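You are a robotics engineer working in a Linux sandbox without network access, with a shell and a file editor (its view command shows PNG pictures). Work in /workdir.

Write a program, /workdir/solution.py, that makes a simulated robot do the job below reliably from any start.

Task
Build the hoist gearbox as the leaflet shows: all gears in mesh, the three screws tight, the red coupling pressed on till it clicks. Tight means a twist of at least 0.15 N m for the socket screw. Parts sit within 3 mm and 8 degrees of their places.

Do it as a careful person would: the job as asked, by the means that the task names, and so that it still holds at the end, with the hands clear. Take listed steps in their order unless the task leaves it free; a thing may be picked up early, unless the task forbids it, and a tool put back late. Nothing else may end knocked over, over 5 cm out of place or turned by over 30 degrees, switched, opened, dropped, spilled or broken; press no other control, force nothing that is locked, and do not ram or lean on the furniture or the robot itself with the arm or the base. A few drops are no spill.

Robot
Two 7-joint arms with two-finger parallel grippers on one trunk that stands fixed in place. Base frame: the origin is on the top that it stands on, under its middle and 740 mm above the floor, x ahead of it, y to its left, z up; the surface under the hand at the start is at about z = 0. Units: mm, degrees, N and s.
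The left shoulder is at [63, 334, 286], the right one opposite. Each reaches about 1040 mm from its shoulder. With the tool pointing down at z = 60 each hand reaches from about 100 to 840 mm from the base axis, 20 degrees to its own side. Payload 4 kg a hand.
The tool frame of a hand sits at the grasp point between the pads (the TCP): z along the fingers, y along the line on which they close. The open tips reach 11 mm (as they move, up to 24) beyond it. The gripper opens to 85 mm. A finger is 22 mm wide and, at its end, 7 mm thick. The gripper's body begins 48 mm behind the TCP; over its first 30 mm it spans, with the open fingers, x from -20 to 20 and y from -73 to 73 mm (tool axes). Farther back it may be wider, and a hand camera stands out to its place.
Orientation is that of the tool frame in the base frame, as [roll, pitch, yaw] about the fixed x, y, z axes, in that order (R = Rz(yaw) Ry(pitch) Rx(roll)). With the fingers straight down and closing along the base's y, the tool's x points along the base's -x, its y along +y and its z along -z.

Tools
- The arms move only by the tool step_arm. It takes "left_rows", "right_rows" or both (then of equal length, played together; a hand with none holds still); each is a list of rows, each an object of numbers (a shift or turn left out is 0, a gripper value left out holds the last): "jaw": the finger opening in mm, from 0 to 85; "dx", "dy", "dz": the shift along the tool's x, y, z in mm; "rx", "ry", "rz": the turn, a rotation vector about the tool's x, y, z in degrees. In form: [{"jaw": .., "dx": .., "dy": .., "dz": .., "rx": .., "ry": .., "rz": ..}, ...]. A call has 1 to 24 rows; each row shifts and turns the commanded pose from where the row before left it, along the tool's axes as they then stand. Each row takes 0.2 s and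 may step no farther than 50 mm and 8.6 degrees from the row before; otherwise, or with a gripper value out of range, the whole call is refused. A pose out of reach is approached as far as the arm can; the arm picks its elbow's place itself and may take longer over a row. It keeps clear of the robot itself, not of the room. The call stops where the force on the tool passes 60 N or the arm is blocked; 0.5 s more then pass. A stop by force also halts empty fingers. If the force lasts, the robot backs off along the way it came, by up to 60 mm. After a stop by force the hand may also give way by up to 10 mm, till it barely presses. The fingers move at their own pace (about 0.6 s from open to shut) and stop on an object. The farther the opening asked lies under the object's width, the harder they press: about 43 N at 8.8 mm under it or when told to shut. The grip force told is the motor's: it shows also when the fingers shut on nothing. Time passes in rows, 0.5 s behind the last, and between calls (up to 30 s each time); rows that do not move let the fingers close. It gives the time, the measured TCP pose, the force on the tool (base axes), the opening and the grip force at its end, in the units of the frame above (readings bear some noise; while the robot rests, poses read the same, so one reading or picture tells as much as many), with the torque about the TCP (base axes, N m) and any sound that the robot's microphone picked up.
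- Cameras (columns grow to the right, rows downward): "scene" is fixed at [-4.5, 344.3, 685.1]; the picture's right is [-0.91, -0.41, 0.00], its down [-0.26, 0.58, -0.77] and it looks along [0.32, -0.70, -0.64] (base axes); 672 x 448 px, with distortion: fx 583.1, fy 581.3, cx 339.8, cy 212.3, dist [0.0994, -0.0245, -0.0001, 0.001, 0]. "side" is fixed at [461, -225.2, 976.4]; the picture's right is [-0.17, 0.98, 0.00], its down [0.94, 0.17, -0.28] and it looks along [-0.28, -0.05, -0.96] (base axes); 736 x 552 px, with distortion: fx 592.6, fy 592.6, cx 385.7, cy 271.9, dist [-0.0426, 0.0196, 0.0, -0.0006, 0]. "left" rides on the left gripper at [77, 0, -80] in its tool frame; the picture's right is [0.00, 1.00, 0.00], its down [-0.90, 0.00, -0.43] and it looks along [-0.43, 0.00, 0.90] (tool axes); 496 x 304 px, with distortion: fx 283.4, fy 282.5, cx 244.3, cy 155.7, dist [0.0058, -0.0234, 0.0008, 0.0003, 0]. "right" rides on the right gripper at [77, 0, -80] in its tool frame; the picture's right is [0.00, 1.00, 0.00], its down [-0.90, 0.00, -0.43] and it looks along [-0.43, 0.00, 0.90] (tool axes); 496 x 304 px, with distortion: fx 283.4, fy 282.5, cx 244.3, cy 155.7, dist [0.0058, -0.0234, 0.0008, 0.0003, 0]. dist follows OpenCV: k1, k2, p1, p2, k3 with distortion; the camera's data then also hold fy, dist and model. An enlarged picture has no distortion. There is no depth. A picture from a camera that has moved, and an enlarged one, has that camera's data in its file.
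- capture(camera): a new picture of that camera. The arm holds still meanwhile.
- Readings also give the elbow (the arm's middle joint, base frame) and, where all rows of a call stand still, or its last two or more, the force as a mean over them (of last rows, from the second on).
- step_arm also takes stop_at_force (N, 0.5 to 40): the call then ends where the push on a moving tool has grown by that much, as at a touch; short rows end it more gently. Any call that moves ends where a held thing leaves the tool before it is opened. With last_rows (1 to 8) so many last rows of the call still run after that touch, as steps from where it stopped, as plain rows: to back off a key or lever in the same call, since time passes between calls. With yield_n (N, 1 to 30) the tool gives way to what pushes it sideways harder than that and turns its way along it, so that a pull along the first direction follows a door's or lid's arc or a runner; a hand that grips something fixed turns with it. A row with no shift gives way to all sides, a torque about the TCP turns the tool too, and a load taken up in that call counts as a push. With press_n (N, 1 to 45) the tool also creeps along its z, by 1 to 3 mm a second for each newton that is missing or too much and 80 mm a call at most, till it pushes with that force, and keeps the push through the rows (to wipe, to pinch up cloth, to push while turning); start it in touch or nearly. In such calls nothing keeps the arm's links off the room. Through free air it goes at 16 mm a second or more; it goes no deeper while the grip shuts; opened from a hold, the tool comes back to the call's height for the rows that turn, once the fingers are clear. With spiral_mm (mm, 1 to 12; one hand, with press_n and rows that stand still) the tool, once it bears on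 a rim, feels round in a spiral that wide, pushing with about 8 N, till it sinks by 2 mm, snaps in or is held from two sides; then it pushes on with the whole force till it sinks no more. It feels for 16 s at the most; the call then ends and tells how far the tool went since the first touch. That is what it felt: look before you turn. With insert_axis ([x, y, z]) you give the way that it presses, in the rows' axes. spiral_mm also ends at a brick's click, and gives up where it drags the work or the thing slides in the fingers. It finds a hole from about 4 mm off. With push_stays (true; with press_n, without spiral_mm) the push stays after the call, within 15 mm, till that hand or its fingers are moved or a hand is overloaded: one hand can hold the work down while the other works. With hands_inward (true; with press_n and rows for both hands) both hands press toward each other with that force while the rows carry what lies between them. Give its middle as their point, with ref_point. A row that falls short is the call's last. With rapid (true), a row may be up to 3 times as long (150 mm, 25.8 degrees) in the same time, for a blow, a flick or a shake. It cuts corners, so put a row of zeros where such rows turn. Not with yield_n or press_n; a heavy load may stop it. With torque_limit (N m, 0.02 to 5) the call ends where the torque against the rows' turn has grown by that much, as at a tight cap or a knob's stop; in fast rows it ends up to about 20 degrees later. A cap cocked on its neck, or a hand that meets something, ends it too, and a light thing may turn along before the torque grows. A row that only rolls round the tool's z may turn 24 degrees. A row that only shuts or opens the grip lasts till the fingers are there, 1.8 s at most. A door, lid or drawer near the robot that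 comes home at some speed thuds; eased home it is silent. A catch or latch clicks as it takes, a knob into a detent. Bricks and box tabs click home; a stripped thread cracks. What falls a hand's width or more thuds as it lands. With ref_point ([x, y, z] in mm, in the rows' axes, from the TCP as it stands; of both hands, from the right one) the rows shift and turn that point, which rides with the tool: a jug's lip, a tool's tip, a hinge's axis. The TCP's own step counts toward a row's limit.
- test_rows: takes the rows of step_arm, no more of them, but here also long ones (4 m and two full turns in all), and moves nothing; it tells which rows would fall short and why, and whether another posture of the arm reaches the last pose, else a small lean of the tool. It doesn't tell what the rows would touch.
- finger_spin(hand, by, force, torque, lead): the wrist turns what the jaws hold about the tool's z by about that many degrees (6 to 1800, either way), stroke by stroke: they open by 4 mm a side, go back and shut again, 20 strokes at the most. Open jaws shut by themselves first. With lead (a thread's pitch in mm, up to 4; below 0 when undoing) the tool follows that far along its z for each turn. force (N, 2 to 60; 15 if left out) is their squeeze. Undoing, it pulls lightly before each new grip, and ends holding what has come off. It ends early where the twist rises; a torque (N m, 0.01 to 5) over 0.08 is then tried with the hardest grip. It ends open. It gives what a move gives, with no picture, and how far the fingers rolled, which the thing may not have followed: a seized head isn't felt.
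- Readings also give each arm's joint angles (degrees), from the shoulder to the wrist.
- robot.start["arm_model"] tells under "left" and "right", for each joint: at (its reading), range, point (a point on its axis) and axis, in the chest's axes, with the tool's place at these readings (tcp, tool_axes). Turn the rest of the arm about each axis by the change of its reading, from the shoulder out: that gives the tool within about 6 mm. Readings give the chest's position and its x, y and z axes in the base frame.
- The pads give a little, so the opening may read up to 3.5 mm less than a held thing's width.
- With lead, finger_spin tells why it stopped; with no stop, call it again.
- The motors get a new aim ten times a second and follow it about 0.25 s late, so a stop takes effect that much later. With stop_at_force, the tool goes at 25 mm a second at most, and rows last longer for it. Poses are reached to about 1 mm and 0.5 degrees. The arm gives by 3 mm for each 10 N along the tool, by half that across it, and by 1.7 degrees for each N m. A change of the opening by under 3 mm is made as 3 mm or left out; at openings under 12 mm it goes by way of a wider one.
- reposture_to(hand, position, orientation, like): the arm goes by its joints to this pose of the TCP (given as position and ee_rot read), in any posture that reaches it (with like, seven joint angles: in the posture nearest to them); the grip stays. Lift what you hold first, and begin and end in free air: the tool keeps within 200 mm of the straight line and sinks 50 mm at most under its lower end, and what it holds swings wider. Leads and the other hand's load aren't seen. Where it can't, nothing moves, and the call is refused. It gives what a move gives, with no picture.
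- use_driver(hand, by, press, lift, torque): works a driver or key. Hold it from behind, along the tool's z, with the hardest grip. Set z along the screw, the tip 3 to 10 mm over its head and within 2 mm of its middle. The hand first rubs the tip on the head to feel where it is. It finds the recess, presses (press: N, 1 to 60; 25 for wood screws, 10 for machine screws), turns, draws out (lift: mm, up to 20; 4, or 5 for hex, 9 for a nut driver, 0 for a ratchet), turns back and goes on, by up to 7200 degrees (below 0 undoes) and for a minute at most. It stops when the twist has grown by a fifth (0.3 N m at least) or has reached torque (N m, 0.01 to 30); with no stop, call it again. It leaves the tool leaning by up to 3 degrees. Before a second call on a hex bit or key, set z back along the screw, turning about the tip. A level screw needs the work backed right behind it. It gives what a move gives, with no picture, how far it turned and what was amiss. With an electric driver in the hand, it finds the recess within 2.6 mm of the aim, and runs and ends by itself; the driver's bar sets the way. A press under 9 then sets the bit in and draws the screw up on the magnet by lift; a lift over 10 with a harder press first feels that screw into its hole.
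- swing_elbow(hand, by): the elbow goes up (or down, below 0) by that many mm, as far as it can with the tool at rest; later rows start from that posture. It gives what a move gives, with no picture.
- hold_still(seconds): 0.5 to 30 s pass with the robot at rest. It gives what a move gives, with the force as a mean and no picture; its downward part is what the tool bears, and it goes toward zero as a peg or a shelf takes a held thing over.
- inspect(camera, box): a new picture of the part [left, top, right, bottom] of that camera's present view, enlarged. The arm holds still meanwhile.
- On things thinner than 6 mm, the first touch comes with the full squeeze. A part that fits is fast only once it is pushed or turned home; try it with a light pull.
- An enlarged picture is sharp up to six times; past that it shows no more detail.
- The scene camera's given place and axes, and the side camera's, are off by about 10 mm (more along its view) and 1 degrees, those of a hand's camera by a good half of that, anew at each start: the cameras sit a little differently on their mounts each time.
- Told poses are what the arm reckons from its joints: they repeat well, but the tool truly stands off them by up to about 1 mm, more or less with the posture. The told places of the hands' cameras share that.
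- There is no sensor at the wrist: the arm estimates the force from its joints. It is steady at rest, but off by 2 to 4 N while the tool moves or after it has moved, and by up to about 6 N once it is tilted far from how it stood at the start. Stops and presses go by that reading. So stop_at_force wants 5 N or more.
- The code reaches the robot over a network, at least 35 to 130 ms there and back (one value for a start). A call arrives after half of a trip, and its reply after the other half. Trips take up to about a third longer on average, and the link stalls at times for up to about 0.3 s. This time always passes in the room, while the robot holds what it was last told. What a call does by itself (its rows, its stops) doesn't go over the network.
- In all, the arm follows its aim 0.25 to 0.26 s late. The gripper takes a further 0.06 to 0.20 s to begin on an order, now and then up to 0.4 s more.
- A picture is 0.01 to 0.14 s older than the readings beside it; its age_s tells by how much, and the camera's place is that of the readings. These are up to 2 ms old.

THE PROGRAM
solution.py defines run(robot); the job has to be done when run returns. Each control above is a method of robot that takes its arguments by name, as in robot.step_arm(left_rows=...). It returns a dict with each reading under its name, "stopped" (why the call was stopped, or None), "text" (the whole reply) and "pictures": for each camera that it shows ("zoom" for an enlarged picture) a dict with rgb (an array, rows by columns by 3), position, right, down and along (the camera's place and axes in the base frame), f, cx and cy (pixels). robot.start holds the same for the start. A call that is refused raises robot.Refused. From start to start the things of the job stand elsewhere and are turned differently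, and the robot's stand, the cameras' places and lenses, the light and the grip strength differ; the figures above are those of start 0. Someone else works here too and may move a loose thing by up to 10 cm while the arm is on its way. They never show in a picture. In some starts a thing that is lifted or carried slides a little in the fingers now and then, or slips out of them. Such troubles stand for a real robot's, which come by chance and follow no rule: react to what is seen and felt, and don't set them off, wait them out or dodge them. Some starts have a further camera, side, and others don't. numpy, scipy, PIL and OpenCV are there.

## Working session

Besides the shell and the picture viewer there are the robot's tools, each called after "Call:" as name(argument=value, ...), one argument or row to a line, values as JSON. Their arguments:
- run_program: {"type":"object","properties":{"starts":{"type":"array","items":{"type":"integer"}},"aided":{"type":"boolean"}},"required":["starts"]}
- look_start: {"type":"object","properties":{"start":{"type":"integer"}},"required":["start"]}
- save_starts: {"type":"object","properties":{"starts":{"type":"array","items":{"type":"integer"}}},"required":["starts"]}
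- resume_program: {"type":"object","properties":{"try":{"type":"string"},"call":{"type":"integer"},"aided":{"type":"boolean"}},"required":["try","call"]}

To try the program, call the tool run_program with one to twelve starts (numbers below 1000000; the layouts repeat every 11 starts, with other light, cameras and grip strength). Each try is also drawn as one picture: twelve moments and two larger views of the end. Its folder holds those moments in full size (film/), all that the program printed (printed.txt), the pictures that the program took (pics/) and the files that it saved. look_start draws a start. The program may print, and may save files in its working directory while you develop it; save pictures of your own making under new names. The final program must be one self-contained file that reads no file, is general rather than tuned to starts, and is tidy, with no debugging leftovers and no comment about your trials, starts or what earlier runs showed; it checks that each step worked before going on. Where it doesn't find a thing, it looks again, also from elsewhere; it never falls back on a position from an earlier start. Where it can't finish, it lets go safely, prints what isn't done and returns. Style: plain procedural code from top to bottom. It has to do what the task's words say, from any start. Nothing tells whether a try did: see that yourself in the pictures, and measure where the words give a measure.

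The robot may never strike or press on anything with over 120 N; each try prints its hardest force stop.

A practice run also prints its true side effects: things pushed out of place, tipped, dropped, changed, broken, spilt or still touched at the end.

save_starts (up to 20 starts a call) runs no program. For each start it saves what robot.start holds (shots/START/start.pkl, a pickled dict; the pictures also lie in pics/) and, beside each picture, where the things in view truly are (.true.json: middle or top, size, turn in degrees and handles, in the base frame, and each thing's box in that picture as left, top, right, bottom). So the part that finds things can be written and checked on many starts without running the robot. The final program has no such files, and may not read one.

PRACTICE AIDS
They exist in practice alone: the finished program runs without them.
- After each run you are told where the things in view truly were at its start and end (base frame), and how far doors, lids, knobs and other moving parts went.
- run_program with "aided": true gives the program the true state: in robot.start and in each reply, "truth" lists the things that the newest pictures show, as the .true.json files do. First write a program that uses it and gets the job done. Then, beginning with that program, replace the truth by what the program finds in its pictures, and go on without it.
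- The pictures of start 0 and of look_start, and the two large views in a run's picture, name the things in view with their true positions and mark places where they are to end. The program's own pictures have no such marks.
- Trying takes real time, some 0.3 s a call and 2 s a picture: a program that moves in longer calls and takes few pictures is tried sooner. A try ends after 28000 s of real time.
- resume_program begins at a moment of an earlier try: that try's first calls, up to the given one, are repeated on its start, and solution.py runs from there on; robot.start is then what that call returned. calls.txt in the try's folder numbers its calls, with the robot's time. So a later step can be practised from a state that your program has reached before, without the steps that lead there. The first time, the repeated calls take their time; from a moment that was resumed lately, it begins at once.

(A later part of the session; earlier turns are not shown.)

```bash
cd /workdir && cat src/c_vision.py
```

```text
# ---------------------------------------------------------------- seeing
# A view is an enlarged picture of the hand camera with its corrected place (eye) and axes.

def place_camera(view):
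    view['eye'] = view['told_eye'] + view['told_axes'] @ S['mount'][:3]
    view['axes'] = view['told_axes'] @ turn(S['mount'][3:])


def project(view, points):
    d = (points - view['eye']) @ view['axes']
    return d[..., :2] / np.maximum(d[..., 2:], 1.0) * view['f'] + view['centre']


def pixels_per_mm(view, p):
    return view['f'] / max((p - view['eye']) @ view['axes'][:, 2], 50.0)


def sample(image, uv):
    uv = np.clip(uv, -9000, 9000).astype(np.float32)
    return cv2.remap(image, uv[..., 0], uv[..., 1], cv2.INTER_LINEAR)


def look(robot, point=None, radius=None):
    """A view of the ball round the point, or else of all that the hand camera sees."""
    p, R = tool()
    lens = S['lens']
    size = np.array(lens['size'], float)
    box = np.r_[0, 0, size]
    if point is not None:
        wide = dict(lens, told_eye=p + R @ lens['offset'], told_axes=R @ lens['axes'])
        place_camera(wide)
        half = size * np.clip(radius * pixels_per_mm(wide, point) / size[1], 1 / 12, 1 / 2)
        middle = np.clip(project(wide, point), half, size - half)
        box = np.r_[middle - half, middle + half]
    picture = robot.inspect(camera='right', box=[int(round(b)) for b in box])['pictures']['zoom']
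    view = dict(rgb=np.asarray(picture['rgb']), f=picture['f'], centre=np.array([picture['cx'], picture['cy']]),
                told_eye=np.array(picture['position'], float), told_axes=camera_axes(picture),
                tool=(p, R), opening=S['reading']['right_opening'])
    prepare(view)
    return view


def camera_axes(picture):
    return Rotation.from_matrix(np.stack([picture['right'], picture['down'], picture['along']], 1)).as_matrix()


def prepare(view):
    """Adds the corrected camera, the picture's gradients and the mask of what the fingers leave free."""
    place_camera(view)
    view['image'] = np.sqrt(view['rgb'].astype(np.float32) / 255 + 0.01)
    view['gradient'] = np.dstack(gradients(view['image'], max(0.8, view['f'] / 1000)))
    free = np.ones(view['rgb'].shape[:2], np.uint8)
    (p, R), half, tip = view['tool'], view['opening'] / 2, finger_tip(view['opening'])
    for sign, (thick, low, high) in itertools.product((-1, 1), ((8, 0.5, -38), (14, -12, -38), (40, -34, -55))):
        corners = np.array(list(itertools.product((-11.5, 11.5), (sign * half, sign * (half + thick)),
                                                  (tip + low, tip + high))))
        cv2.fillConvexPoly(free, cv2.convexHull(project(view, corners @ R.T + p).round().astype(np.int32)), 0)
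    view['free'] = cv2.erode(free, np.ones((5, 5)), borderValue=0).astype(np.float32)


def gradients(image, blur):
    smooth = cv2.GaussianBlur(image, (0, 0), blur)
    return cv2.Sobel(smooth, -1, 1, 0) / 8, cv2.Sobel(smooth, -1, 0, 1) / 8


def visible_edges(view, shape, p, R):
    """The shape's outline in the base frame, with its cylinders' side lines and without what they hide."""
    p, R = joined((p, R), body_of(shape))
    eye = R.T @ (view['eye'] - p)
    outline, spacing = [shape['edges']], 0.7 if on_side(shape) else 3
    for radius, low, high in shape['rounds']:
        if flat(eye) > 1.5 * radius and high - low > 7:
            for sign in (-1, 1):
                foot = radius * heading(bearing(eye) + sign * np.degrees(np.arccos(radius / flat(eye))))
                outline.append(line(foot + low * UP, foot + high * UP, int(3 + (high - low) / spacing)))
    outline = np.vstack(outline)
    rays = eye - outline[:, :3] + 1e-9
    shown = np.ones(len(outline), bool)
    for radius, low, high in shape['rounds']:
        limits = np.sort((np.array([[low + 0.05], [high - 0.05]]) - outline[:, 2]) / rays[:, 2], 0).clip(0, 1)
        nearest = np.clip(-(outline[:, :2] * rays[:, :2]).sum(1) / flat(rays) ** 2, *limits)
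        shown &= (limits[1] <= limits[0]) | (flat(outline[:, :3] + nearest[:, None] * rays) > radius - 0.1)
    return moved(outline[shown], p, R)


def scan(view, outline, p, R, span, res, yaws):
    """Scores the outline (part frame) at each yaw, shifted in steps of res up to span in the part's own plane.
    Its points are gathered, along their lines of sight, in as few levels as that span allows."""
    eye = R.T @ (view['eye'] - p)
    layers = np.unique(np.round(outline[:, 2] / (res * max(2, eye[2] / span))), return_inverse=True)[1]
    levels = np.bincount(layers, outline[:, 2]) / np.bincount(layers)
    turned = np.array([moved(outline, 0, yawed(yaw)) for yaw in yaws])
    slopes = (turned[..., :2] - eye[:2]) / (turned[..., 2:3] - eye[2])
    cells = np.round((turned[..., :2] + slopes * (levels[layers] - outline[:, 2])[:, None]) / res).astype(int)
    tangents = turned[..., 3:5] - slopes * turned[..., 5:]
    tx, ty = np.moveaxis(tangents, -1, 0) * flat(outline[:, 3:]) / (flat(tangents) + 1e-6)
    pad = np.abs(cells).max() + 2
    half = int(span / res) + pad
    size = (2 * half + 1,) * 2
    image = cv2.GaussianBlur(view['image'], (0, 0), max(0.1, 0.4 * res * pixels_per_mm(view, p)))
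    lens = np.array([[view['f'], 0, view['centre'][0]], [0, view['f'], view['centre'][1]], [0, 0, 1]])
    scores = np.zeros((len(yaws), *size), np.float32)
    for layer, level in enumerate(levels):
        corner = p + R @ [-half * res, -half * res, level] - view['eye']
        plane = lens @ view['axes'].T @ np.stack([R[:, 0] * res, R[:, 1] * res, corner], 1)
        warped, free = (cv2.warpPerspective(im, plane, size, flags=cv2.INTER_LINEAR | cv2.WARP_INVERSE_MAP)
                        for im in (image, view['free']))
        gx, gy = gradients(warped, 0.6)
        weight = cv2.erode(free, np.ones((3, 3))) / ((gx * gx + gy * gy).sum(2) + 0.02 ** 2)
        for field, wanted in ((gx * gx - gy * gy, ty * ty - tx * tx), (2 * gx * gy, -2 * tx * ty)):
            field = field.sum(2) * weight
            for score, cell, values in zip(scores, cells[:, layers == layer] + pad, wanted[:, layers == layer]):
                kernel = np.zeros((2 * pad + 1,) * 2, np.float32)
                np.add.at(kernel, (cell[:, 1], cell[:, 0]), values)
                score += cv2.filter2D(field, -1, kernel, borderType=cv2.BORDER_CONSTANT)
    return scores[:, pad:-pad, pad:-pad] / len(outline)


def search(view, outline, p, R, span, res, yaws, count=1, apart=10.0):
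    """The best few poses of a scan, each as (score, position, axes)."""
    scores = scan(view, outline, p, R, span, res, yaws)
    best, middle = scores.max(0), scores.shape[1] // 2
    found = []
    for _ in range(count):
        row, column = np.unravel_index(best.argmax(), best.shape)
        found.append((best[row, column], p + R @ [(column - middle) * res, (row - middle) * res, 0],
                      R @ yawed(yaws[scores[:, row, column].argmax()])))
        cv2.circle(best, (int(column), int(row)), int(apart / res), -1, -1)
    return found


def match(view, outline, reach):
    """Looks across each outline point, up to reach mm, for an edge that runs along it.
    Gives which points are in view, how strong an edge each has, where that is, and the way across it."""
    uv = project(view, outline[:, :3])
    along = project(view, outline[:, :3] + 0.1 * outline[:, 3:]) - uv
    normal = along[:, ::-1] * [1, -1] / (np.linalg.norm(along, axis=1, keepdims=True) + 1e-9)
    limit = max(1.2, reach * pixels_per_mm(view, outline[:, :3].mean(0)))
    offsets = np.linspace(-limit, limit, 25)
    g = sample(view['gradient'], uv[:, None] + offsets[:, None] * normal[:, None])
    across = np.linalg.norm(g[..., :3] * normal[:, :1, None] + g[..., 3:] * normal[:, 1:, None], axis=2)
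    peaks = (across[:, 1:-1] >= across[:, :-2]) & (across[:, 1:-1] > across[:, 2:])
    peaks &= across[:, 1:-1] > np.maximum(0.008, 0.88 * np.linalg.norm(g, axis=2)[:, 1:-1])
    merit = peaks * np.sqrt(across[:, 1:-1]) * np.exp(-(offsets[1:-1] / limit) ** 2)
    shown = sample(view['free'], uv[None])[0] > 0.5
    return shown, shown * merit.max(1), uv + offsets[1:-1][merit.argmax(1), None] * normal, normal


def misfit(view, points, targets, normals):
    """The points' distances in pixels from their edges, and how these change with the points."""
    uv = project(view, points)
    depth = (points - view['eye']) @ view['axes'][:, 2:]
    slope = np.c_[normals * view['f'], -(normals * (uv - view['centre'])).sum(1)] / depth
    return ((uv - targets) * normals).sum(1), slope @ view['axes'].T


def robust_step(errors, jacobian, drift, slack, width):
    """A Gauss-Newton step with outliers weighted down; slack says how far each unknown may drift."""
    weights = 1 / (1 + (errors / width) ** 2)
    stiffness = 1 / (np.asarray(slack, float) + 1e-4) ** 2
    return -np.linalg.solve((jacobian.T * weights) @ jacobian + np.diag(stiffness),
                            jacobian.T @ (weights * errors) + stiffness * drift)


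def fit(views, shape, p, R, slack, reaches=(1.2, 0.7, 0.45, 0.3)):
    """Refines a pose on the views' edges; slack is for shifts along and turns about the base axes."""
    p0, R0, slack = p, R, np.multiply(slack, [1, 1, 1, 1, 1, shape['pitch'] > 0])
    for reach in reaches:
        pairs = []
        for view in views:
            outline = visible_edges(view, shape, p, R)
            _, strength, targets, normals = match(view, outline, reach)
            hit = strength > 0
            pairs.append((view, (outline[hit, :3] - p) @ R, targets[hit], normals[hit]))
        width = max(0.5, 0.4 * reach * pixels_per_mm(views[0], p))
        for _ in range(4):
            errors, jacobian = [], []
            for view, points, targets, normals in pairs:
                error, slope = misfit(view, points @ R.T + p, targets, normals)
                errors.append(error)
                jacobian.append(np.c_[slope, np.radians(np.cross(points @ R.T, slope))])
            step = robust_step(np.concatenate(errors), np.vstack(jacobian), np.r_[p - p0, turn_of(R @ R0.T)],
                               slack, width)
            p, R = p + step[:3], turn(step[3:]) @ R
    return agreement(views, shape, p, R), p, R


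def agreement(views, shape, p, R, least=0.5):
    """The share of the shape's edges that the views bear out; it is low too if less than the least share shows."""
    hits = shown = total = 0
    for view in views:
        outline = visible_edges(view, shape, p, R)
        in_view, strength, _, _ = match(view, outline, 0.25)
        hits, shown, total = hits + (strength > 0).sum(), shown + in_view.sum(), total + len(outline)
    return hits / max(shown, least * total)


def sharpest(view, shape, poses, slack, reaches):
    """The fits from these poses, first those that lie on the strongest edges."""
    def sharpness(found):
        return np.minimum(match(view, visible_edges(view, shape, *found[1:]), 0.25)[1] ** 2, 0.06).mean()

    return sorted((fit([view], shape, p, R, slack, reaches) for p, R in poses), key=sharpness, reverse=True)


def ranked(found):
    return sorted(found, key=lambda item: -item[0])


def yaws_of(shape, res, sway=180.0):
    if not shape['pitch']:
        return [0.0]
    half = min(shape['pitch'] / 2, sway)
    count = int(np.ceil(np.radians(2 * half) * extent(shape) / (1.5 * res)))
    return np.linspace(-half, half, count, endpoint=False)


def locate(view, shape, p, R, span, slack=(9, 9, 0.3, 0, 0, 9), shifts=(0,), sway=180.0):
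    """Finds a shape within span and sway of a pose, which may also be off by one of the shifts. Gives the agreement
    and the pose. A part on its side is also tried a little aside, since the gleam along it passes for an edge."""
    res = max(0.3, 1.1 / pixels_per_mm(view, p), shape['radius'] / 70)
    outline = moved(visible_edges(view, shape, p, R), -p @ R, R.T)
    yaws = yaws_of(shape, res, sway)
    _, p, R = ranked(search(view, outline, p + shift, R, span, res, yaws)[0] for shift in shifts)[0]
    reaches = np.array([2, 1.3, 1, 0.6]) * max(res, 0.45)
    asides = np.arange(-6, 7, 1.5) if on_side(shape) else [0]
    return sharpest(view, shape, [(p + aside * R[:, 1], R) for aside in asides], slack, reaches)[0]


def along_sight(p, distances):
    """Shifts along the hand camera's line of sight to the point."""
    sight = p - tool()[0] - tool()[1] @ S['lens']['offset']
    return np.outer(distances, sight / np.linalg.norm(sight))


def tones(rgb, view):
    """The logarithms of red by green, of green by blue, and of green by the view's middling green."""
    red, green, blue = np.moveaxis(rgb + 2.0, -1, 0)
    return np.log(np.stack([red / green, green / blue, green / max(np.median(view['rgb'][..., 1]), 1)], -1))


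def in_tone(shape, tone):
    return np.all((tone > shape['tone'][0]) & (tone < shape['tone'][1]), -1)


def tone_fits(view, shape, p, R):
    """Whether a part at this pose would be in plain view, and the picture has its colour there."""
    p, R = joined((p, R), body_of(shape))
    uv = project(view, circles(shape['skin'])[:, :3] @ R.T + p)[None]
    shown = sample(view['free'], uv)[0] > 0.5
    return shown.mean() > 0.7 and in_tone(shape, tones(np.median(sample(view['rgb'], uv)[0][shown], 0), view))


def sightings(view, shape, middle, span):
    """Poses, with the shape's middle near this one, that the edges in a view from above suggest."""
    R = Rotation.align_vectors([view['eye'] - middle], [UP])[0].as_matrix()
    outline = moved(visible_edges(view, shape, middle - shape['height'] / 2 * R[:, 2], R), -middle @ R, R.T)
    res = max(0.6, shape['radius'] / 50)
    yaws = yaws_of(shape, 1.5 * res)
    found = search(view, outline, middle, R, span, res, yaws, 2 + int(span / 12), shape['radius'] / 2)
    return [(score, p - shape['height'] / 2 * UP, yawed(bearing(R[:, 0]))) for score, p, R in found]
```

```bash
cd /workdir && cat src/d_survey.py
```

```text
# ---------------------------------------------------------------- finding the things

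LOOSE = (9, 9, 5, 3, 3, 9)  # the slack in fitting a part that may lie anyhow


def get_ready(robot):
    S.clear()
    S.update(reading=robot.start, mount=np.zeros(6), parts=[], held=None, clicked=False, stale=False,
             tries=0, dice=np.random.default_rng(0))
    S['shoulder'] = np.array(robot.start['arm_model']['right']['point'][0]) * [1, 1, 0] + robot.start['chest position']
    S['aim'] = p, R = tool()
    S['lost'] = p
    picture = robot.start['pictures']['right']
    S['lens'] = dict(f=picture['f'], centre=np.array([picture['cx'], picture['cy']]), size=picture['rgb'].shape[1::-1],
                     offset=R.T @ (picture['position'] - p), axes=R.T @ camera_axes(picture))
    park_left_arm(robot)
    mind_elbow(robot, -1)


def lookouts(shift=0):
    """Poses from which the hand camera sees the table round the right arm."""
    return [(beside_base(radius, around + shift, z), hand_axes(around + shift, lean))
            for radius, z, lean, arounds in ((360, 240, 12, (-45, -5, 35, 70)), (190, 190, 0, (95, 45, -10, -65)))
            for around in arounds]


def hints(view, shape, heights):
    """Poses in a wide view at which the shape may stand at one of the heights, the likeliest first."""
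    outline = np.vstack([shape['edges'], LIP]) if shape is KINDS['housing'] else shape['edges']
    ray, res, found = view['axes'][:, 2], max(1.0, shape['radius'] / 35), []
    for z in heights:
        found += search(view, outline, view['eye'] + ray * (z - view['eye'][2]) / ray[2], LEVEL, 0.8 * view['eye'][2],
                        res, yaws_of(shape, 1.5 * res), 8 if shape['radius'] < 25 else 2, shape['radius'])
    return [(p, R) for score, p, R in ranked(found) if score > shape['hint'] and tone_fits(view, shape, p, R)]


def close_look(robot, shape, p, span):
    return look(robot, p + shape['height'] / 2 * UP, max(extent(shape), 0.55 * shape['height']) + span + 4)


def examine(robot, shape, p, R, span, **options):
    """Takes a close look for the shape near the pose. Gives its pose and the view, or None."""
    view = close_look(robot, shape, p, span)
    share, p, R = locate(view, shape, p, R, span, **options)
    note('examine', name(shape), view['n'], share, p, bearing(R[:, 0]), tone_fits(view, shape, p, R))  #dbg
    return (p, R, view) if share > shape['proof'] else None


def find_housing(robot):
    shape = KINDS['housing']
    for pose in lookouts()[1:] + lookouts(-18):
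        travel(robot, *pose, 85)
        for (p, R), yaw in itertools.product(hints(look(robot), shape, (-14, 0, 14))[:2], (0, 60)):
            seen = examine(robot, shape, p, yawed(yaw) @ R, 15, slack=(9, 9, 9, 1, 1, 9), sway=8,
                           shifts=along_sight(p, (-18, -6, 6, 18)))
            if seen:
                S['housing'] = dict(kind='housing', shape=shape, p=seen[0] * [1, 1, 0], R=yawed(bearing(seen[1][:, 0])),
                                    home=True)
                S['parts'].append(S['housing'])
                return
    raise Failed('the housing was not found')


def calibrate(robot):
    """Corrects the hand camera's place, and the housing's, from views of the housing from several sides."""
    housing, views, marks = S['housing'], [], []
    keys = np.array([(x, y, top) for x, y, _, _, top in KINDS['housing']['solids'] if top > 22])

    def errors(x):
        S['mount'] = x[:6]
        points = keys @ (yawed(x[8]) @ housing['R']).T + housing['p'] + [x[6], x[7], 0]
        rows = [x[:6] / [30, 30, 30, 4, 4, 4]]
        for view, mark in zip(views, marks):
            place_camera(view)
            rows.append((project(view, points) - mark).ravel() / pixels_per_mm(view, housing['p']))
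        return np.concatenate(rows)

    for twist, lean, distance, aside in ((0, 0, 150, 0), (0, 0, 110, 45), (100, 0, 110, 0), (50, -25, 120, 0),
                                         (-50, 15, 110, 0), (-100, 0, 110, 0), (0, 0, 110, -45), (0, 0, 90, 0)):
        middle = housing['p'] + BOSS_TOP * UP
        R = hand_axes(azimuth(middle) + twist, lean)
        travel(robot, middle - distance * R[:, 2] + aside * R[:, 1], R)
        view = look(robot, middle, 100)
        share, p, R = locate(view, KINDS['housing'], housing['p'], housing['R'], 25, (9, 9, 9, 1, 1, 9),
                             along_sight(middle, (-4, 0, 4) if views else range(-20, 21, 4)), 4.5)
        if share > KINDS['housing']['proof']:
            views.append(view)
            marks.append(project(view, keys @ R.T + p))
            x = least_squares(errors, np.r_[S['mount'], 0, 0, 0], loss='soft_l1', f_scale=0.5).x
            misses = errors(x)[6:]
            housing.update(p=housing['p'] + [x[6], x[7], 0], R=yawed(x[8]) @ housing['R'])
    if len(views) < 5 or np.median(np.abs(misses)) > 0.6:
        raise Failed('the hand camera could not be calibrated on the housing')
    note('calibrated', len(views), S['mount'], housing['p'], bearing(housing['R'][:, 0]), np.sqrt((misses ** 2).mean()))  #dbg


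def parts_of(kind, home=None):
    return [part for part in S['parts'] if part['kind'] == kind and home in (None, part['home'])]


def missing_kinds():
    return [kind for kind, shape in KINDS.items() if len(parts_of(kind)) < shape.get('count', 0)]


def middle_of(shape, p, R):
    return p + R[:, 2] * shape['height'] / 2


def is_new(view, kind, shape, p, R):
    """Whether a part at this pose would be neither inside a known thing nor in line with a known part of its kind."""
    middle = middle_of(shape, p, R)
    sight = unit(middle - view['eye'])
    core = np.vstack([circle((inner + outer) / 2, 0.6 * top, (x, y, 0)) for x, y, inner, outer, top in shape['solids']])
    apart = [np.linalg.norm(np.cross(middle_of(part['shape'], *pose_of(part)) - middle, sight))
             for part in parts_of(kind)]
    return (kind in missing_kinds() and min(apart, default=np.inf) > KINDS[kind]['radius'] + 5
            and clearances(moved(core, p, R)[:, :3], solids()).min() > -2)


def look_round(robot, view):
    """Adds the missing parts that the wide view, taken from where the hand is, shows standing upright."""
    for kind in missing_kinds():
        shape = KINDS[kind]
        for p, R in hints(view, shape, [RACK if kind == 'screw' else 0]):
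            if is_new(view, kind, shape, p, R):
                seen = examine(robot, shape, p, R, 5, sway=max(8, 400 / shape['radius']))
                if seen and tone_fits(seen[2], shape, *seen[:2]):
                    S['parts'].append(dict(kind=kind, shape=shape, p=seen[0], R=seen[1], home=False))


def blobs(view, shape):
    """The middles of the patches in a wide view that have the shape's colour and size and are no known thing."""
    tone = tones(cv2.GaussianBlur(view['rgb'], (0, 0), 0.7), view)
    free = (view['free'] > 0.5).astype(np.uint8)
    for x, y, _, outer, top in solids():
        hull = np.vstack([circle(outer + 1.5, z, (x, y, 0))[:, :3] for z in (0, min(top, 150))])
        cv2.fillConvexPoly(free, cv2.convexHull(project(view, hull).clip(-9000, 9000).astype(np.int32)), 0)
    uv = project(view, np.array([(x, y, 0) for x, y in S['table']])).clip(-9000, 9000).astype(np.int32)
    table = tone[free & cv2.fillConvexPoly(np.zeros_like(free), uv, 1) > 0]
    if len(table) < 3000:
        return
    mask = free & in_tone(shape, tone) & (flat(tone - np.median(table, 0)) > 0.22)
    _, _, stats, centres = cv2.connectedComponentsWithStats(cv2.morphologyEx(mask, cv2.MORPH_CLOSE, np.ones((3, 3))))
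    for area, centre in zip(stats[1:, cv2.CC_STAT_AREA], centres[1:]):
        ray = view['axes'] @ np.r_[centre - view['centre'], view['f']]
        middle = view['eye'] + ray * (10 - view['eye'][2]) / ray[2]
        size = area / pixels_per_mm(view, middle) ** 2 / (2 * shape['radius'] * shape['height'])
        if 0.25 < size < 4 and off_table(middle) < 130 and flat(middle) > 90 and middle[0] < S['far edge'] + 25:
            yield middle


def viewpoints(middle, lean):
    """Poses of the hand over this point, or as near to that as the arm's column lets it come; the lowest first."""
    over = beside_base(max(170, flat(middle - S['shoulder'])), azimuth(middle), middle[2])
    poses = [(over + z * UP, hand_axes(azimuth(middle) + twist, lean))
             for z in range(120, 330, 30) for twist in np.roll((0, -80, 80, -40, 40), S['tries'])]
    return [(p, R) for p, R in poses if in_reach(p, R) and hand_clearance(hand_points(85, 85) @ R.T + p, solids()) > 5]


def leaning(shape, p, R, lean):
    """The pose with the same middle that leans by this turn."""
    return p + shape['height'] / 2 * (R[:, 2] - turn(lean) @ R[:, 2]), turn(lean) @ R


def fits_standing(view, shape, p, R):
    """Fits of a shape that may lean this way or that near the pose."""
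    for angle, step in ((0, 360), (15, 60), (30, 30), (45, 24)):
        for way in range(0, 360, step):
            _, *pose = locate(view, shape, *leaning(shape, p, R, angle * heading(way)), 6, LOOSE, sway=30)
            share, *pose = fit([view], shape, *pose, LOOSE)
            yield share, *pose
            if share > shape['proof'] + 0.3 and tilt(pose[1]) < 8:
                return


def fits_by_rim(view, kind, middle, span):
    """Fits of a wide part that may lean steeply, from a scan for its rim at all leans."""
    shape = KINDS[kind]
    rim, res, found = dict(shape, rounds=[], **shape['rim']), max(1, shape['radius'] / 25), []
    shifts = along_sight(middle, range(-36, 25, 12 if res > 1 else 24))
    for angle, shift in itertools.product(range(9, 64, 9), shifts):
        for way in np.arange(0, 360, 540 / angle):
            pose = leaning(shape, middle + shift - shape['height'] / 2 * UP, LEVEL, angle * heading(way))
            found += search(view, rim['edges'], *pose, span, res, yaws_of(rim, res), shape['count'], shape['radius'])
    poses = (pose for _, *pose in ranked(found) if tone_fits(view, shape, *pose) and is_new(view, kind, shape, *pose))
    for pose in itertools.islice(poses, 30):
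        _, *pose = fit([view], rim, *pose, [9] * 6, res * np.array([2, 1.6, 1.2, 0.8, 0.4, 0.3]))
        yield fit([view], shape, *locate(view, shape, *pose, 3, LOOSE)[1:], LOOSE)


def fits_lying(view, shape, p, R):
    """Fits of a shape on its side, along or across the pose. That is first varied sideways, and then lengthwise."""
    for axes in (R, yawed(90) @ R):
        across = ((p + aside * axes[:, 1], yawed(yaw) @ axes)
                  for aside in range(-12, 13, 2) for yaw in np.linspace(-9, 9, 5))
        for _, q, Q in sharpest(view, shape, across, LOOSE, (1.5, 0.9, 0.5))[:2]:
            along = (leaning(shape, q + ahead * Q[:, 0], Q, lean * Q[:, 1])
                     for ahead in range(-6, 7, 2) for lean in range(-30, 31, 15))
            yield sharpest(view, shape, along, LOOSE, (1.5, 0.9, 0.5, 0.3))[0]


def best_guesses(view, kind, middle, span):
    """The poses and shapes that a part of this kind may have near the middle, each with its agreement, the best first.
    A face that leans towards the line of sight looks much like one that leans away, so both are given."""
    sight, guesses = unit(middle - view['eye']), []
    for shape in [KINDS[kind], *TOPPLED.get(kind, [])]:
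        found = [seen for shift in (-24, -12, 0, 12) for seen in sightings(view, shape, middle + shift * sight, span)]
        found = [seen for seen in found if tone_fits(view, shape, *seen[1:]) and is_new(view, kind, shape, *seen[1:])]
        for _, p, R in ranked(found)[:3]:
            guesses += [(*seen, shape) for seen in (fits_lying if on_side(shape) else fits_standing)(view, shape, p, R)]
    if 'rim' in KINDS[kind]:
        guesses += [(*seen, KINDS[kind]) for seen in fits_by_rim(view, kind, middle, span)]
    guesses = ranked(guesses)
    guesses = [guess for i, guess in enumerate(guesses) if not any(
        shape is guess[3] and np.linalg.norm(np.cross(p - guess[1], sight)) < 3 and np.abs(R - guess[2]).max() < 0.2
        for _, p, R, shape in guesses[:i])][:6]
    for _, p, R, shape in guesses[:3]:
        top = p + shape['height'] * R[:, 2]
        sight = unit(top - view['eye'])
        R = (LEVEL - 2 * np.outer(sight, sight)) @ R * [1, 1, -1]
        if not on_side(shape):
            guesses.append((*fit([view], shape, top - shape['height'] * R[:, 2], R, LOOSE), shape))
    return ranked(guesses)


def guesses_from_above(robot, kind, middle, span):
    """Looks from over the middle for a part that may lie anyhow within span. Gives the view and the best guesses."""
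    poses = [pose for pose in viewpoints(middle, 10) if pose[0][2] > middle[2] + 110 + 1.3 * span]
    if not poses:
        return None, []
    mind_elbow(robot)
    travel(robot, *poses[0], 85)
    view = look(robot, middle, max(extent(KINDS[kind]), 0.6 * KINDS[kind]['height']) + span)
    guesses = best_guesses(view, kind, middle, span)
    note('identify', kind, view['n'], middle, [(name(g[3]), round(float(g[0]), 2), round(tilt(g[2]))) for g in guesses[:4]])  #dbg
    return view, guesses if guesses and guesses[0][0] > 0.35 else []


def identify(robot, kind, middle):
    """Measures a part near the middle from two sides. Gives how well the views bear it out, and the part; or None."""
    first, guesses = guesses_from_above(robot, kind, middle, 22)
    if not guesses:
        return None
    _, p, R, shape = guesses[0]
    middle = middle_of(shape, p, R)
    shunned = unit(middle - first['eye']) + 0.5 * R[:, 2] * [1, 1, 0]
    travel(robot, *min(viewpoints(middle, 0) or [S['aim']], key=lambda pose: pose[0][2] / 1000
                       + unit(middle - pose[0] - pose[1] @ S['lens']['offset']) @ shunned), 85)
    second = close_look(robot, shape, p, 12)
    share, p, R, shape = ranked(triangulate(first, second, guess[3], *guess[1:3]) for guess in guesses)[0]
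    note('measured', name(shape), second['n'], share, p, bearing(R[:, 0]), tilt(R))  #dbg
    if tilt(R) < min(5, 60 / shape['radius']):
        R = yawed(bearing(R[:, 0]))
    part = dict(kind=kind, shape=shape, p=p, R=R, home=False)
    return (share, part) if share > shape['proof'] and is_new(second, kind, shape, p, R) else None


def unrolled(shape, p, R):
    """The pose of a part on its side, turned about the part's own axis so that the frame's y is level."""
    foot, axes = joined((p, R), shape['body'])
    level = unit(np.cross(UP, axes[:, 2]))
    return joined((foot, np.stack([np.cross(level, axes[:, 2]), level, axes[:, 2]], 1)), inverse(shape['body']))


def triangulate(first, second, shape, p, R):
    """Corrects a pose from the first view by the second, and lays it on the table if that fits about as well.
    Gives the agreement of the worse view, the pose and the shape."""
    sight = unit(middle_of(shape, p, R) - first['eye'])
    _, p_seen, R = ranked(fit([second], shape, p + shift * sight, R, (2, 2, 2, 1, 1, 1), (2, 1.2, 0.7))
                          for shift in range(-24, 25, 3))[0]
    rays = np.stack([sight, unit(second['eye'] - middle_of(shape, p_seen, R))], 1)
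    p = p + sight * np.linalg.lstsq(rays, p_seen - p, rcond=None)[0][0]
    best = (0, p, R)
    for *shift, lean, yaw in [np.zeros(5), *S['dice'].normal(0, (1.5, 1.5, 3.5, 9, 2), (40, 5))]:
        pose = leaning(shape, best[1] + shift, best[2], lean * best[2][:, 1] + yaw * UP)
        best = ranked([best, fit([first, second], shape, *pose, (9, 9, 9, 5, 5, 9), (1.8, 1.1, 0.6))])[0]
    p, R = unrolled(shape, *best[1:]) if on_side(shape) else best[1:]
    share = min(fit([view], shape, p, R, (1, 1, 0.1, 0.2, 0.2, 0.2))[0] for view in (first, second))
    found = [(share + 0.05 * min(0, p[2]), p, R)]
    for level in (0, RACK) if shape is KINDS['screw'] else (0,):
        if abs(p[2] - level) < 5 and tilt(R) < 16:
            better, worse = ranked(locate(view, shape, np.r_[p[:2], level], yawed(bearing(R[:, 0])), 3, sway=6)
                                   for view in (first, second))
            if flat(better[1] - worse[1]) <= 2.5:
                found.append((worse[0] + 0.06, *better[1:]))
    return *ranked(found)[0], shape


def suspects(robot, kind, views, shifted, lost):
    """Places where a missing part may be, those near the point where one was lost first.
    On other things it shows no patch of its own, so that point and the housing are searched by its outline."""
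    places = [(middle_of(part['shape'], *pose_of(part)), 0) for part in shifted if part['kind'] == kind]
    patches = [(middle, 0) for view in views for middle in blobs(view, KINDS[kind])]
    if lost is not None:
        over_housing = S['housing']['p'] + (50 if parts_of('cover', True) else 28) * UP
        patches += [(over_housing, 85)] + [(lost * [1, 1, 0] + 28 * UP, 60)] * bool(flat(lost - over_housing) > 50)
    centre = tool()[0] if lost is None else lost
    patches.sort(key=lambda item: flat(item[0] - centre) + 5 * max(0, off_table(item[0])) + 30 * bool(item[1]))
    for middle, span in places + patches:
        if kind in missing_kinds() and span:
            for _, p, R, shape in guesses_from_above(robot, kind, middle, span)[1][:5]:
                yield middle_of(shape, p, R)
        elif kind in missing_kinds():
            yield middle


def search_for(robot, kind, places, tried):
    """Adds the missing parts of this kind that lie at the places; a doubtful find only if there is no better one."""
    doubtful = []
    for middle in places:
        if kind in missing_kinds() and all(other != kind or flat(middle - p) > 15 for other, p in tried):
            tried.append((kind, middle))
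            with contextlib.suppress(Retry):
                found = identify(robot, kind, middle)
                if found and found[0] > 0.6:
                    S['parts'].append(found[1])
                elif found:
                    doubtful.append(found)
    if doubtful and kind in missing_kinds():
        S['parts'].append(ranked(doubtful)[0][1])


def survey(robot, before=None, lost=None):
    """Looks round until all parts are found. Those that are not as they were before, if that is given, or that don't
    stand upright on the table, are identified one by one."""
    views, tried = [], []
    for poses in ([S['aim'], *lookouts()[::-1]], lookouts(-18 + 6 * (S['tries'] % 5))):
        known = len(S['parts'])
        for p, R in poses:
            if missing_kinds():
                mind_elbow(robot)
                travel(robot, p, R, 85)
                views.append(look(robot))
                look_round(robot, views[-1])
        if before is None:
            mark_table()
        shifted = [part for part in S['parts'][known:] if before is not None and not any(
            old['shape'] is part['shape'] and np.linalg.norm(old['p'] - part['p']) < 2.5 for old in before)]
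        S['parts'] = [part for part in S['parts'] if not any(part is other for other in shifted)]
        for kind in missing_kinds():
            search_for(robot, kind, suspects(robot, kind, views, shifted, lost), tried)


def survey_again(robot):
    """Finds all loose parts anew, since one has been moved or has fallen."""
    p, before = tool()[0], [part for part in S['parts'] if not part['home']]
    if not missing_kinds():
        S['lost'] = p
    travel(robot, beside_base(max(170, flat(p - S['shoulder']) - 60), azimuth(p), 200), hand_axes(azimuth(p)), 85)
    S['parts'] = [part for part in S['parts'] if part['home']]
    survey(robot, before, S['lost'])
    S['stale'] = False


def mark_table():
    """Notes how far the table is sure to be bare, from where the parts stand."""
    points = np.vstack([part_points(part['shape']) @ part['R'].T + part['p'] for part in S['parts']])
    S['table'] = cv2.convexHull(points[:, :2].astype(np.float32))[:, 0]
    S['far edge'] = max(part['p'][0] + part['shape']['radius'] for part in S['parts'])


def off_table(p):
    """How far the point is outside the known part of the table; below 0 inside."""
    return -cv2.pointPolygonTest(S['table'], (float(p[0]), float(p[1])), True)
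```

```bash
cd /workdir && cat src/b_motion.py
```

```text
# ---------------------------------------------------------------- the hand and the room round it
# side: the bearing of the hand camera from the tool. lean: the tool's tilt about the jaws' closing line,
# above 0 with the camera on top. A part is a dict of its kind, shape, position p and axes R.

WRIST_LENGTH, ELBOW_FOLD = 309.0, 250.0  # TCP to wrist; the least distance of wrist and shoulder
TRUNK = [(0, 0, 0, 48, 107), (48, 0, 0, 36, 107), (-12, 0, 0, 20, 500)]  # its foot, bracket and pole, as rings


def hand_axes(side, lean=0.0):
    return yawed(side) @ turn([0, -lean, 0]) @ np.diag([1.0, -1.0, -1.0])


def side_of(R):
    return bearing(R[:, 1]) + 90


def tool(hand='right'):
    reading = S['reading']
    return (np.array(reading[hand + '_position'], float),
            Rotation.from_euler('xyz', reading[hand + '_ee_rot'], degrees=True).as_matrix())


def finger_tip(opening):
    """How far the finger tips reach beyond the TCP."""
    return 24.0 - 57 + np.sqrt(57 ** 2 - (opening / 2 - 5.5) ** 2)


def azimuth(p):
    return bearing(p - S['shoulder'])


def beside_base(radius, around, z):
    return S['shoulder'] * [1, 1, 0] + radius * heading(around) + z * UP


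def twist_of(p, R):
    """About the angle of the arm's last joint in this pose."""
    return wrap(side_of(R) - azimuth(p))


def wrist_room(p, R):
    """How much farther the wrist is from the shoulder than the folded elbow allows."""
    return np.linalg.norm(p - WRIST_LENGTH * R[:, 2] - S['shoulder']) - ELBOW_FOLD


def in_reach(p, R):
    """Whether the joints allow the pose, with the wrist and elbow well away from the trunk and the other arm."""
    aside = azimuth(p - WRIST_LENGTH * R[:, 2]) - azimuth(p)
    return wrist_room(p, R) > 6 and abs(twist_of(p, R)) < 130 and (aside < 15 or azimuth(p) + 2 * aside < 100)


def box_points(spans, spacing):
    """Points along the edges of a box."""
    axes = [np.linspace(a, b, int(abs(b - a) / spacing) + 2) for a, b in spans]
    grid = np.stack(np.meshgrid(*axes), -1).reshape(-1, 3)
    return grid[np.isclose(grid[:, :, None], spans).any(2).sum(1) >= 2]


def hand_points(narrow, wide):
    """Points on the hand, in the tool frame, that take in the fingers from the one opening to the other."""
    tip, inner, outer = finger_tip(narrow), narrow / 2, wide / 2
    finger = np.vstack([box_points([(-11, 11), (inner, outer + 7.5), (tip - 11, tip)], 5),
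                        box_points([(-11, 11), (inner, outer + 13.5), (tip - 36, tip - 11)], 9),
                        box_points([(-20, 20), (inner, outer + 31), (-78, tip - 36)], 14)])
    return np.vstack([finger, finger * [1, -1, 1], box_points([(-20, 20), (-20, 20), (-55, -48)], 7),
                      box_points([(-56, 40), (-40, 40), (-170, -55)], 16),
                      box_points([(40, 102), (-22, 22), (-112, -76)], 12),
                      box_points([(-36, 36), (-36, 36), (-WRIST_LENGTH, -170)], 30)])


def pose_of(part):
    return part['p'], part['R']


def part_points(shape):
    """Points round a part's foot, in its own frame."""
    return np.vstack([circle(outer, 0, (x, y, 0))[::3, :3] for x, y, _, outer, _ in shape['solids']])


def solids(without=None, doubt=0.0):
    """The known things as upright rings (x, y, inner radius, outer radius, top), the arm's own column first.
    Loose parts are widened by the doubt, since someone may have moved them."""
    rings = [(*S['shoulder'][:2], 0, 52, 300), *TRUNK]
    for part in S['parts']:
        if part is not without:
            for x, y, inner, outer, top in part['shape']['solids']:
                middle = part['p'] + part['R'] @ [x, y, top]
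                extra = 0 if part['home'] else doubt
                rings.append((*middle[:2], inner - extra, outer + extra, middle[2]))
    return np.array(rings)


def clearances(points, rings):
    """Each point's distance from the rings."""
    r = flat(points[:, None, :2] - rings[:, :2])
    sideways = np.maximum(r - rings[:, 3], np.where(rings[:, 2] > 0, rings[:, 2] - r, -np.inf))
    return np.maximum(sideways, points[:, 2:] - rings[:, 4]).min(1)


def hand_clearance(points, rings):
    """The hand's distance from the rings, and from the leaflet that leans back behind the farthest part."""
    return min(clearances(points, rings).min(), (S['far edge'] + 0.5 * points[:, 2] - points[:, 0]).min())


# ---------------------------------------------------------------- moving the arm

def rows_along(start, poses):
    """Rows that lead through the poses, in the steps that the arm takes. Also gives the pose where they end."""
    rows, (p, R) = [], start
    for p_next, R_next in poses:
        shift, rotation = np.round(R.T @ (p_next - p), 1), np.round(turn_of(R.T @ R_next), 2)
        rows.append(dict(zip(('dx', 'dy', 'dz', 'rx', 'ry', 'rz'), map(float, np.r_[shift, rotation]))))
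        p, R = p + R @ shift, R @ turn(rotation)
    return rows, (p, R)


def between(start, end, step, angle=8.0):
    (p0, R0), (p1, R1) = start, end
    rotation = turn_of(R1 @ R0.T)
    count = max(1, int(np.ceil(max(np.linalg.norm(p1 - p0) / step, np.linalg.norm(rotation) / angle))))
    return [(p0 + (p1 - p0) * t, turn(rotation * t) @ R0) for t in np.arange(1, count + 1) / count]


def has_slipped():
    return S['held'] and S['reading']['right_opening'] < S['held']['width'] - 4.5


def play(robot, poses, jaws=(), **options):
    """Runs the right hand through the poses. Gives why it was stopped, or None."""
    for first in range(0, len(poses), 24):
        rows, end = rows_along(S['aim'], poses[first:first + 24])
        for row, jaw in zip(rows, jaws[first:]):
            if jaw is not None:
                row['jaw'] = float(jaw)
        reading = S['reading'] = robot.step_arm(right_rows=rows, **options)
        S['aim'] = tool() if reading['stopped'] or 'press_n' in options else end
        S['clicked'] |= 'snap' in reading['text'] or 'click' in reading['text']
        note_reply(reading, options)  #dbg
        if has_slipped():
            raise Retry('it slipped out of the fingers')
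        if reading['stopped']:
            return reading['stopped']
    return None


def move(robot, p, R=None, step=25.0, **options):
    return play(robot, between(S['aim'], (p, S['aim'][1] if R is None else R), step), **options)


def rise(robot, height, step=15.0):
    return move(robot, S['aim'][0] + height * UP, step=step)


def set_jaws(robot, opening):
    play(robot, [S['aim']], [opening])
    return S['reading']['right_opening']


def swing(start, end, step):
    """Poses that lead straight across, but round the arm's base, so that no joint meets its limit."""
    r0, r1 = radii = [flat(p - S['shoulder']) for p, _ in (start, end)]
    ends = np.array([np.r_[azimuth(p), p[2], twist_of(p, R),
                           turn_of(yawed(-azimuth(p)) @ R @ hand_axes(twist_of(p, R)).T)] for p, R in (start, end)])
    last_joint = S['reading']['right_joint angles'][6]
    ends[0, 2] = last_joint + wrap(ends[0, 2] - last_joint)
    span = ends[1] - ends[0]
    length = np.linalg.norm([r1 - r0, np.radians(span[0]) * max(radii), span[1]])
    count = max(1, int(np.ceil(max(length / step, np.linalg.norm([span[0] + span[2], *span[3:]]) / 7.5))))
    poses = [start]
    for t in np.arange(1, count) / count:
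        around, z, twist, *tilted = ends[0] + span * t
        whole, done, left = np.array([1, t, 1 - t]) * np.sinc(span[0] / 180 * np.array([1, t, 1 - t]))
        radius = max(min(radii), r0 * r1 * whole / (r0 * done + r1 * left))
        p, R = beside_base(radius, around, z), yawed(around) @ turn(tilted) @ hand_axes(twist)
        while wrist_room(p, R) < 3:
            p = p + 2 * heading(around)
        poses += between(poses[-1], (p, R), min(48, 1.4 * step), 8.4)
    return (poses + between(poses[-1], end, min(48, 1.4 * step), 8.4))[1:]


def cross(robot, p, R, jaws=None):
    """Goes up as far as the things on the way make it needful, and across until the hand is over the pose."""
    held, (p0, R0), opening = S['held'], S['aim'], S['reading']['right_opening']
    hand = hand_points(*sorted([opening, opening if jaws is None else jaws]))
    load = part_points(held['shape']) @ held['in hand'][1].T + held['in hand'][0] if held else hand[:1]
    rings, step = solids(held, 100)[1:], 26 if held else 45
    for height in np.arange(min(p0[2], p[2]), 330, 6):
        start, end = (np.r_[p0[:2], max(p0[2], height)], R0), (np.r_[p[:2], max(p[2], height)], R)
        clouds = (np.vstack([hand, load]) @ Rq.T + q for q, Rq in [start] + swing(start, end, 15))
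        if all(cloud[:, 2].min() > 22 and clearances(cloud, rings).min() > 8 for cloud in clouds):
            break
    up = between(S['aim'], start, step / 2)
    check_arrival(play(robot, up + swing(start, end, step), [None] * len(up) + [jaws]), end[0])


def come_down(robot, p, R):
    if S['aim'][0][2] > p[2] + 0.5:
        check_arrival(move(robot, p, R, 5, stop_at_force=14), p)
    if np.linalg.norm(tool()[0] - p) > 2 and not S['held']:
        S['aim'] = tool()
        move(robot, p, R)


def check_arrival(stopped, p):
    if stopped or np.linalg.norm(tool()[0] - p) > 8:
        S['stale'] = True
        raise Retry(f'the hand did not get to its place ({stopped})')


def travel(robot, p, R, jaws=None):
    cross(robot, p, R, jaws)
    come_down(robot, p, R)


def settle(robot, p, R, point, within):
    """Comes down to the pose, and anew until this point of the tool frame is measured near enough to its place.
    Gives False if something is in the way."""
    R_aim, wanted, lags = R @ tool()[1].T @ S['aim'][1], p + R @ point, []
    for _ in range(5):
        lags.append(S['aim'][0] - tool()[0] + (S['aim'][1] - tool()[1]) @ point)
        p_aim = wanted + np.mean(lags[1:] or lags, 0) - R_aim @ point
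        poses = between(S['aim'], (p_aim + 6 * UP, R_aim), 12) + [(p_aim + z * UP, R_aim) for z in (6, 3, 0)]
        if play(robot, poses, stop_at_force=14):
            return False
        if flat(wanted - tool()[0] - tool()[1] @ point) < within:
            break
    return True


def mind_elbow(robot, limit=50):
    """Brings the elbow back over the arm, high up and aside, if it has wandered off or the wrist has flipped over."""
    for radius, z, lean in ((330, 300, 12), (430, 240, 35), (500, 260, 55)):
        joints = S['reading']['right_joint angles']
        if (abs(joints[2]) > limit or abs(joints[4]) > 100) and not S['held']:
            p, R = beside_base(radius, -45, z), hand_axes(-45, lean)
            with contextlib.suppress(Retry):
                travel(robot, p, R)
            if tool()[0][2] > 200:
                with contextlib.suppress(robot.Refused):
                    S['reading'] = robot.reposture_to(
                        hand='right', position=p.tolist(), like=[-45, -5, 0, 114, 0, 59, 0],
                        orientation=Rotation.from_matrix(R).as_euler('xyz', degrees=True).tolist())
                    note_reply(S['reading'], 'reposture')  #dbg
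                    limit = 50
            S['aim'] = tool()


def park_left_arm(robot):
    p, R = tool('left')
    shoulder = np.array(robot.start['arm_model']['left']['point'][0]) * [1, 1, 0]
    around = bearing(p - shoulder)
    poses = [(p, R)]
    for t in np.linspace(0.25, 1, 4):
        goal = shoulder + 330 * heading(around + (30 - around) * t) + 390 * UP
        poses += between(poses[-1], (goal, yawed((30 - around) * t) @ R), 45)
    rows, _ = rows_along(poses[0], poses[1:])
    for first in range(0, len(rows), 24):
        S['reading'] = robot.step_arm(left_rows=rows[first:first + 24])
```

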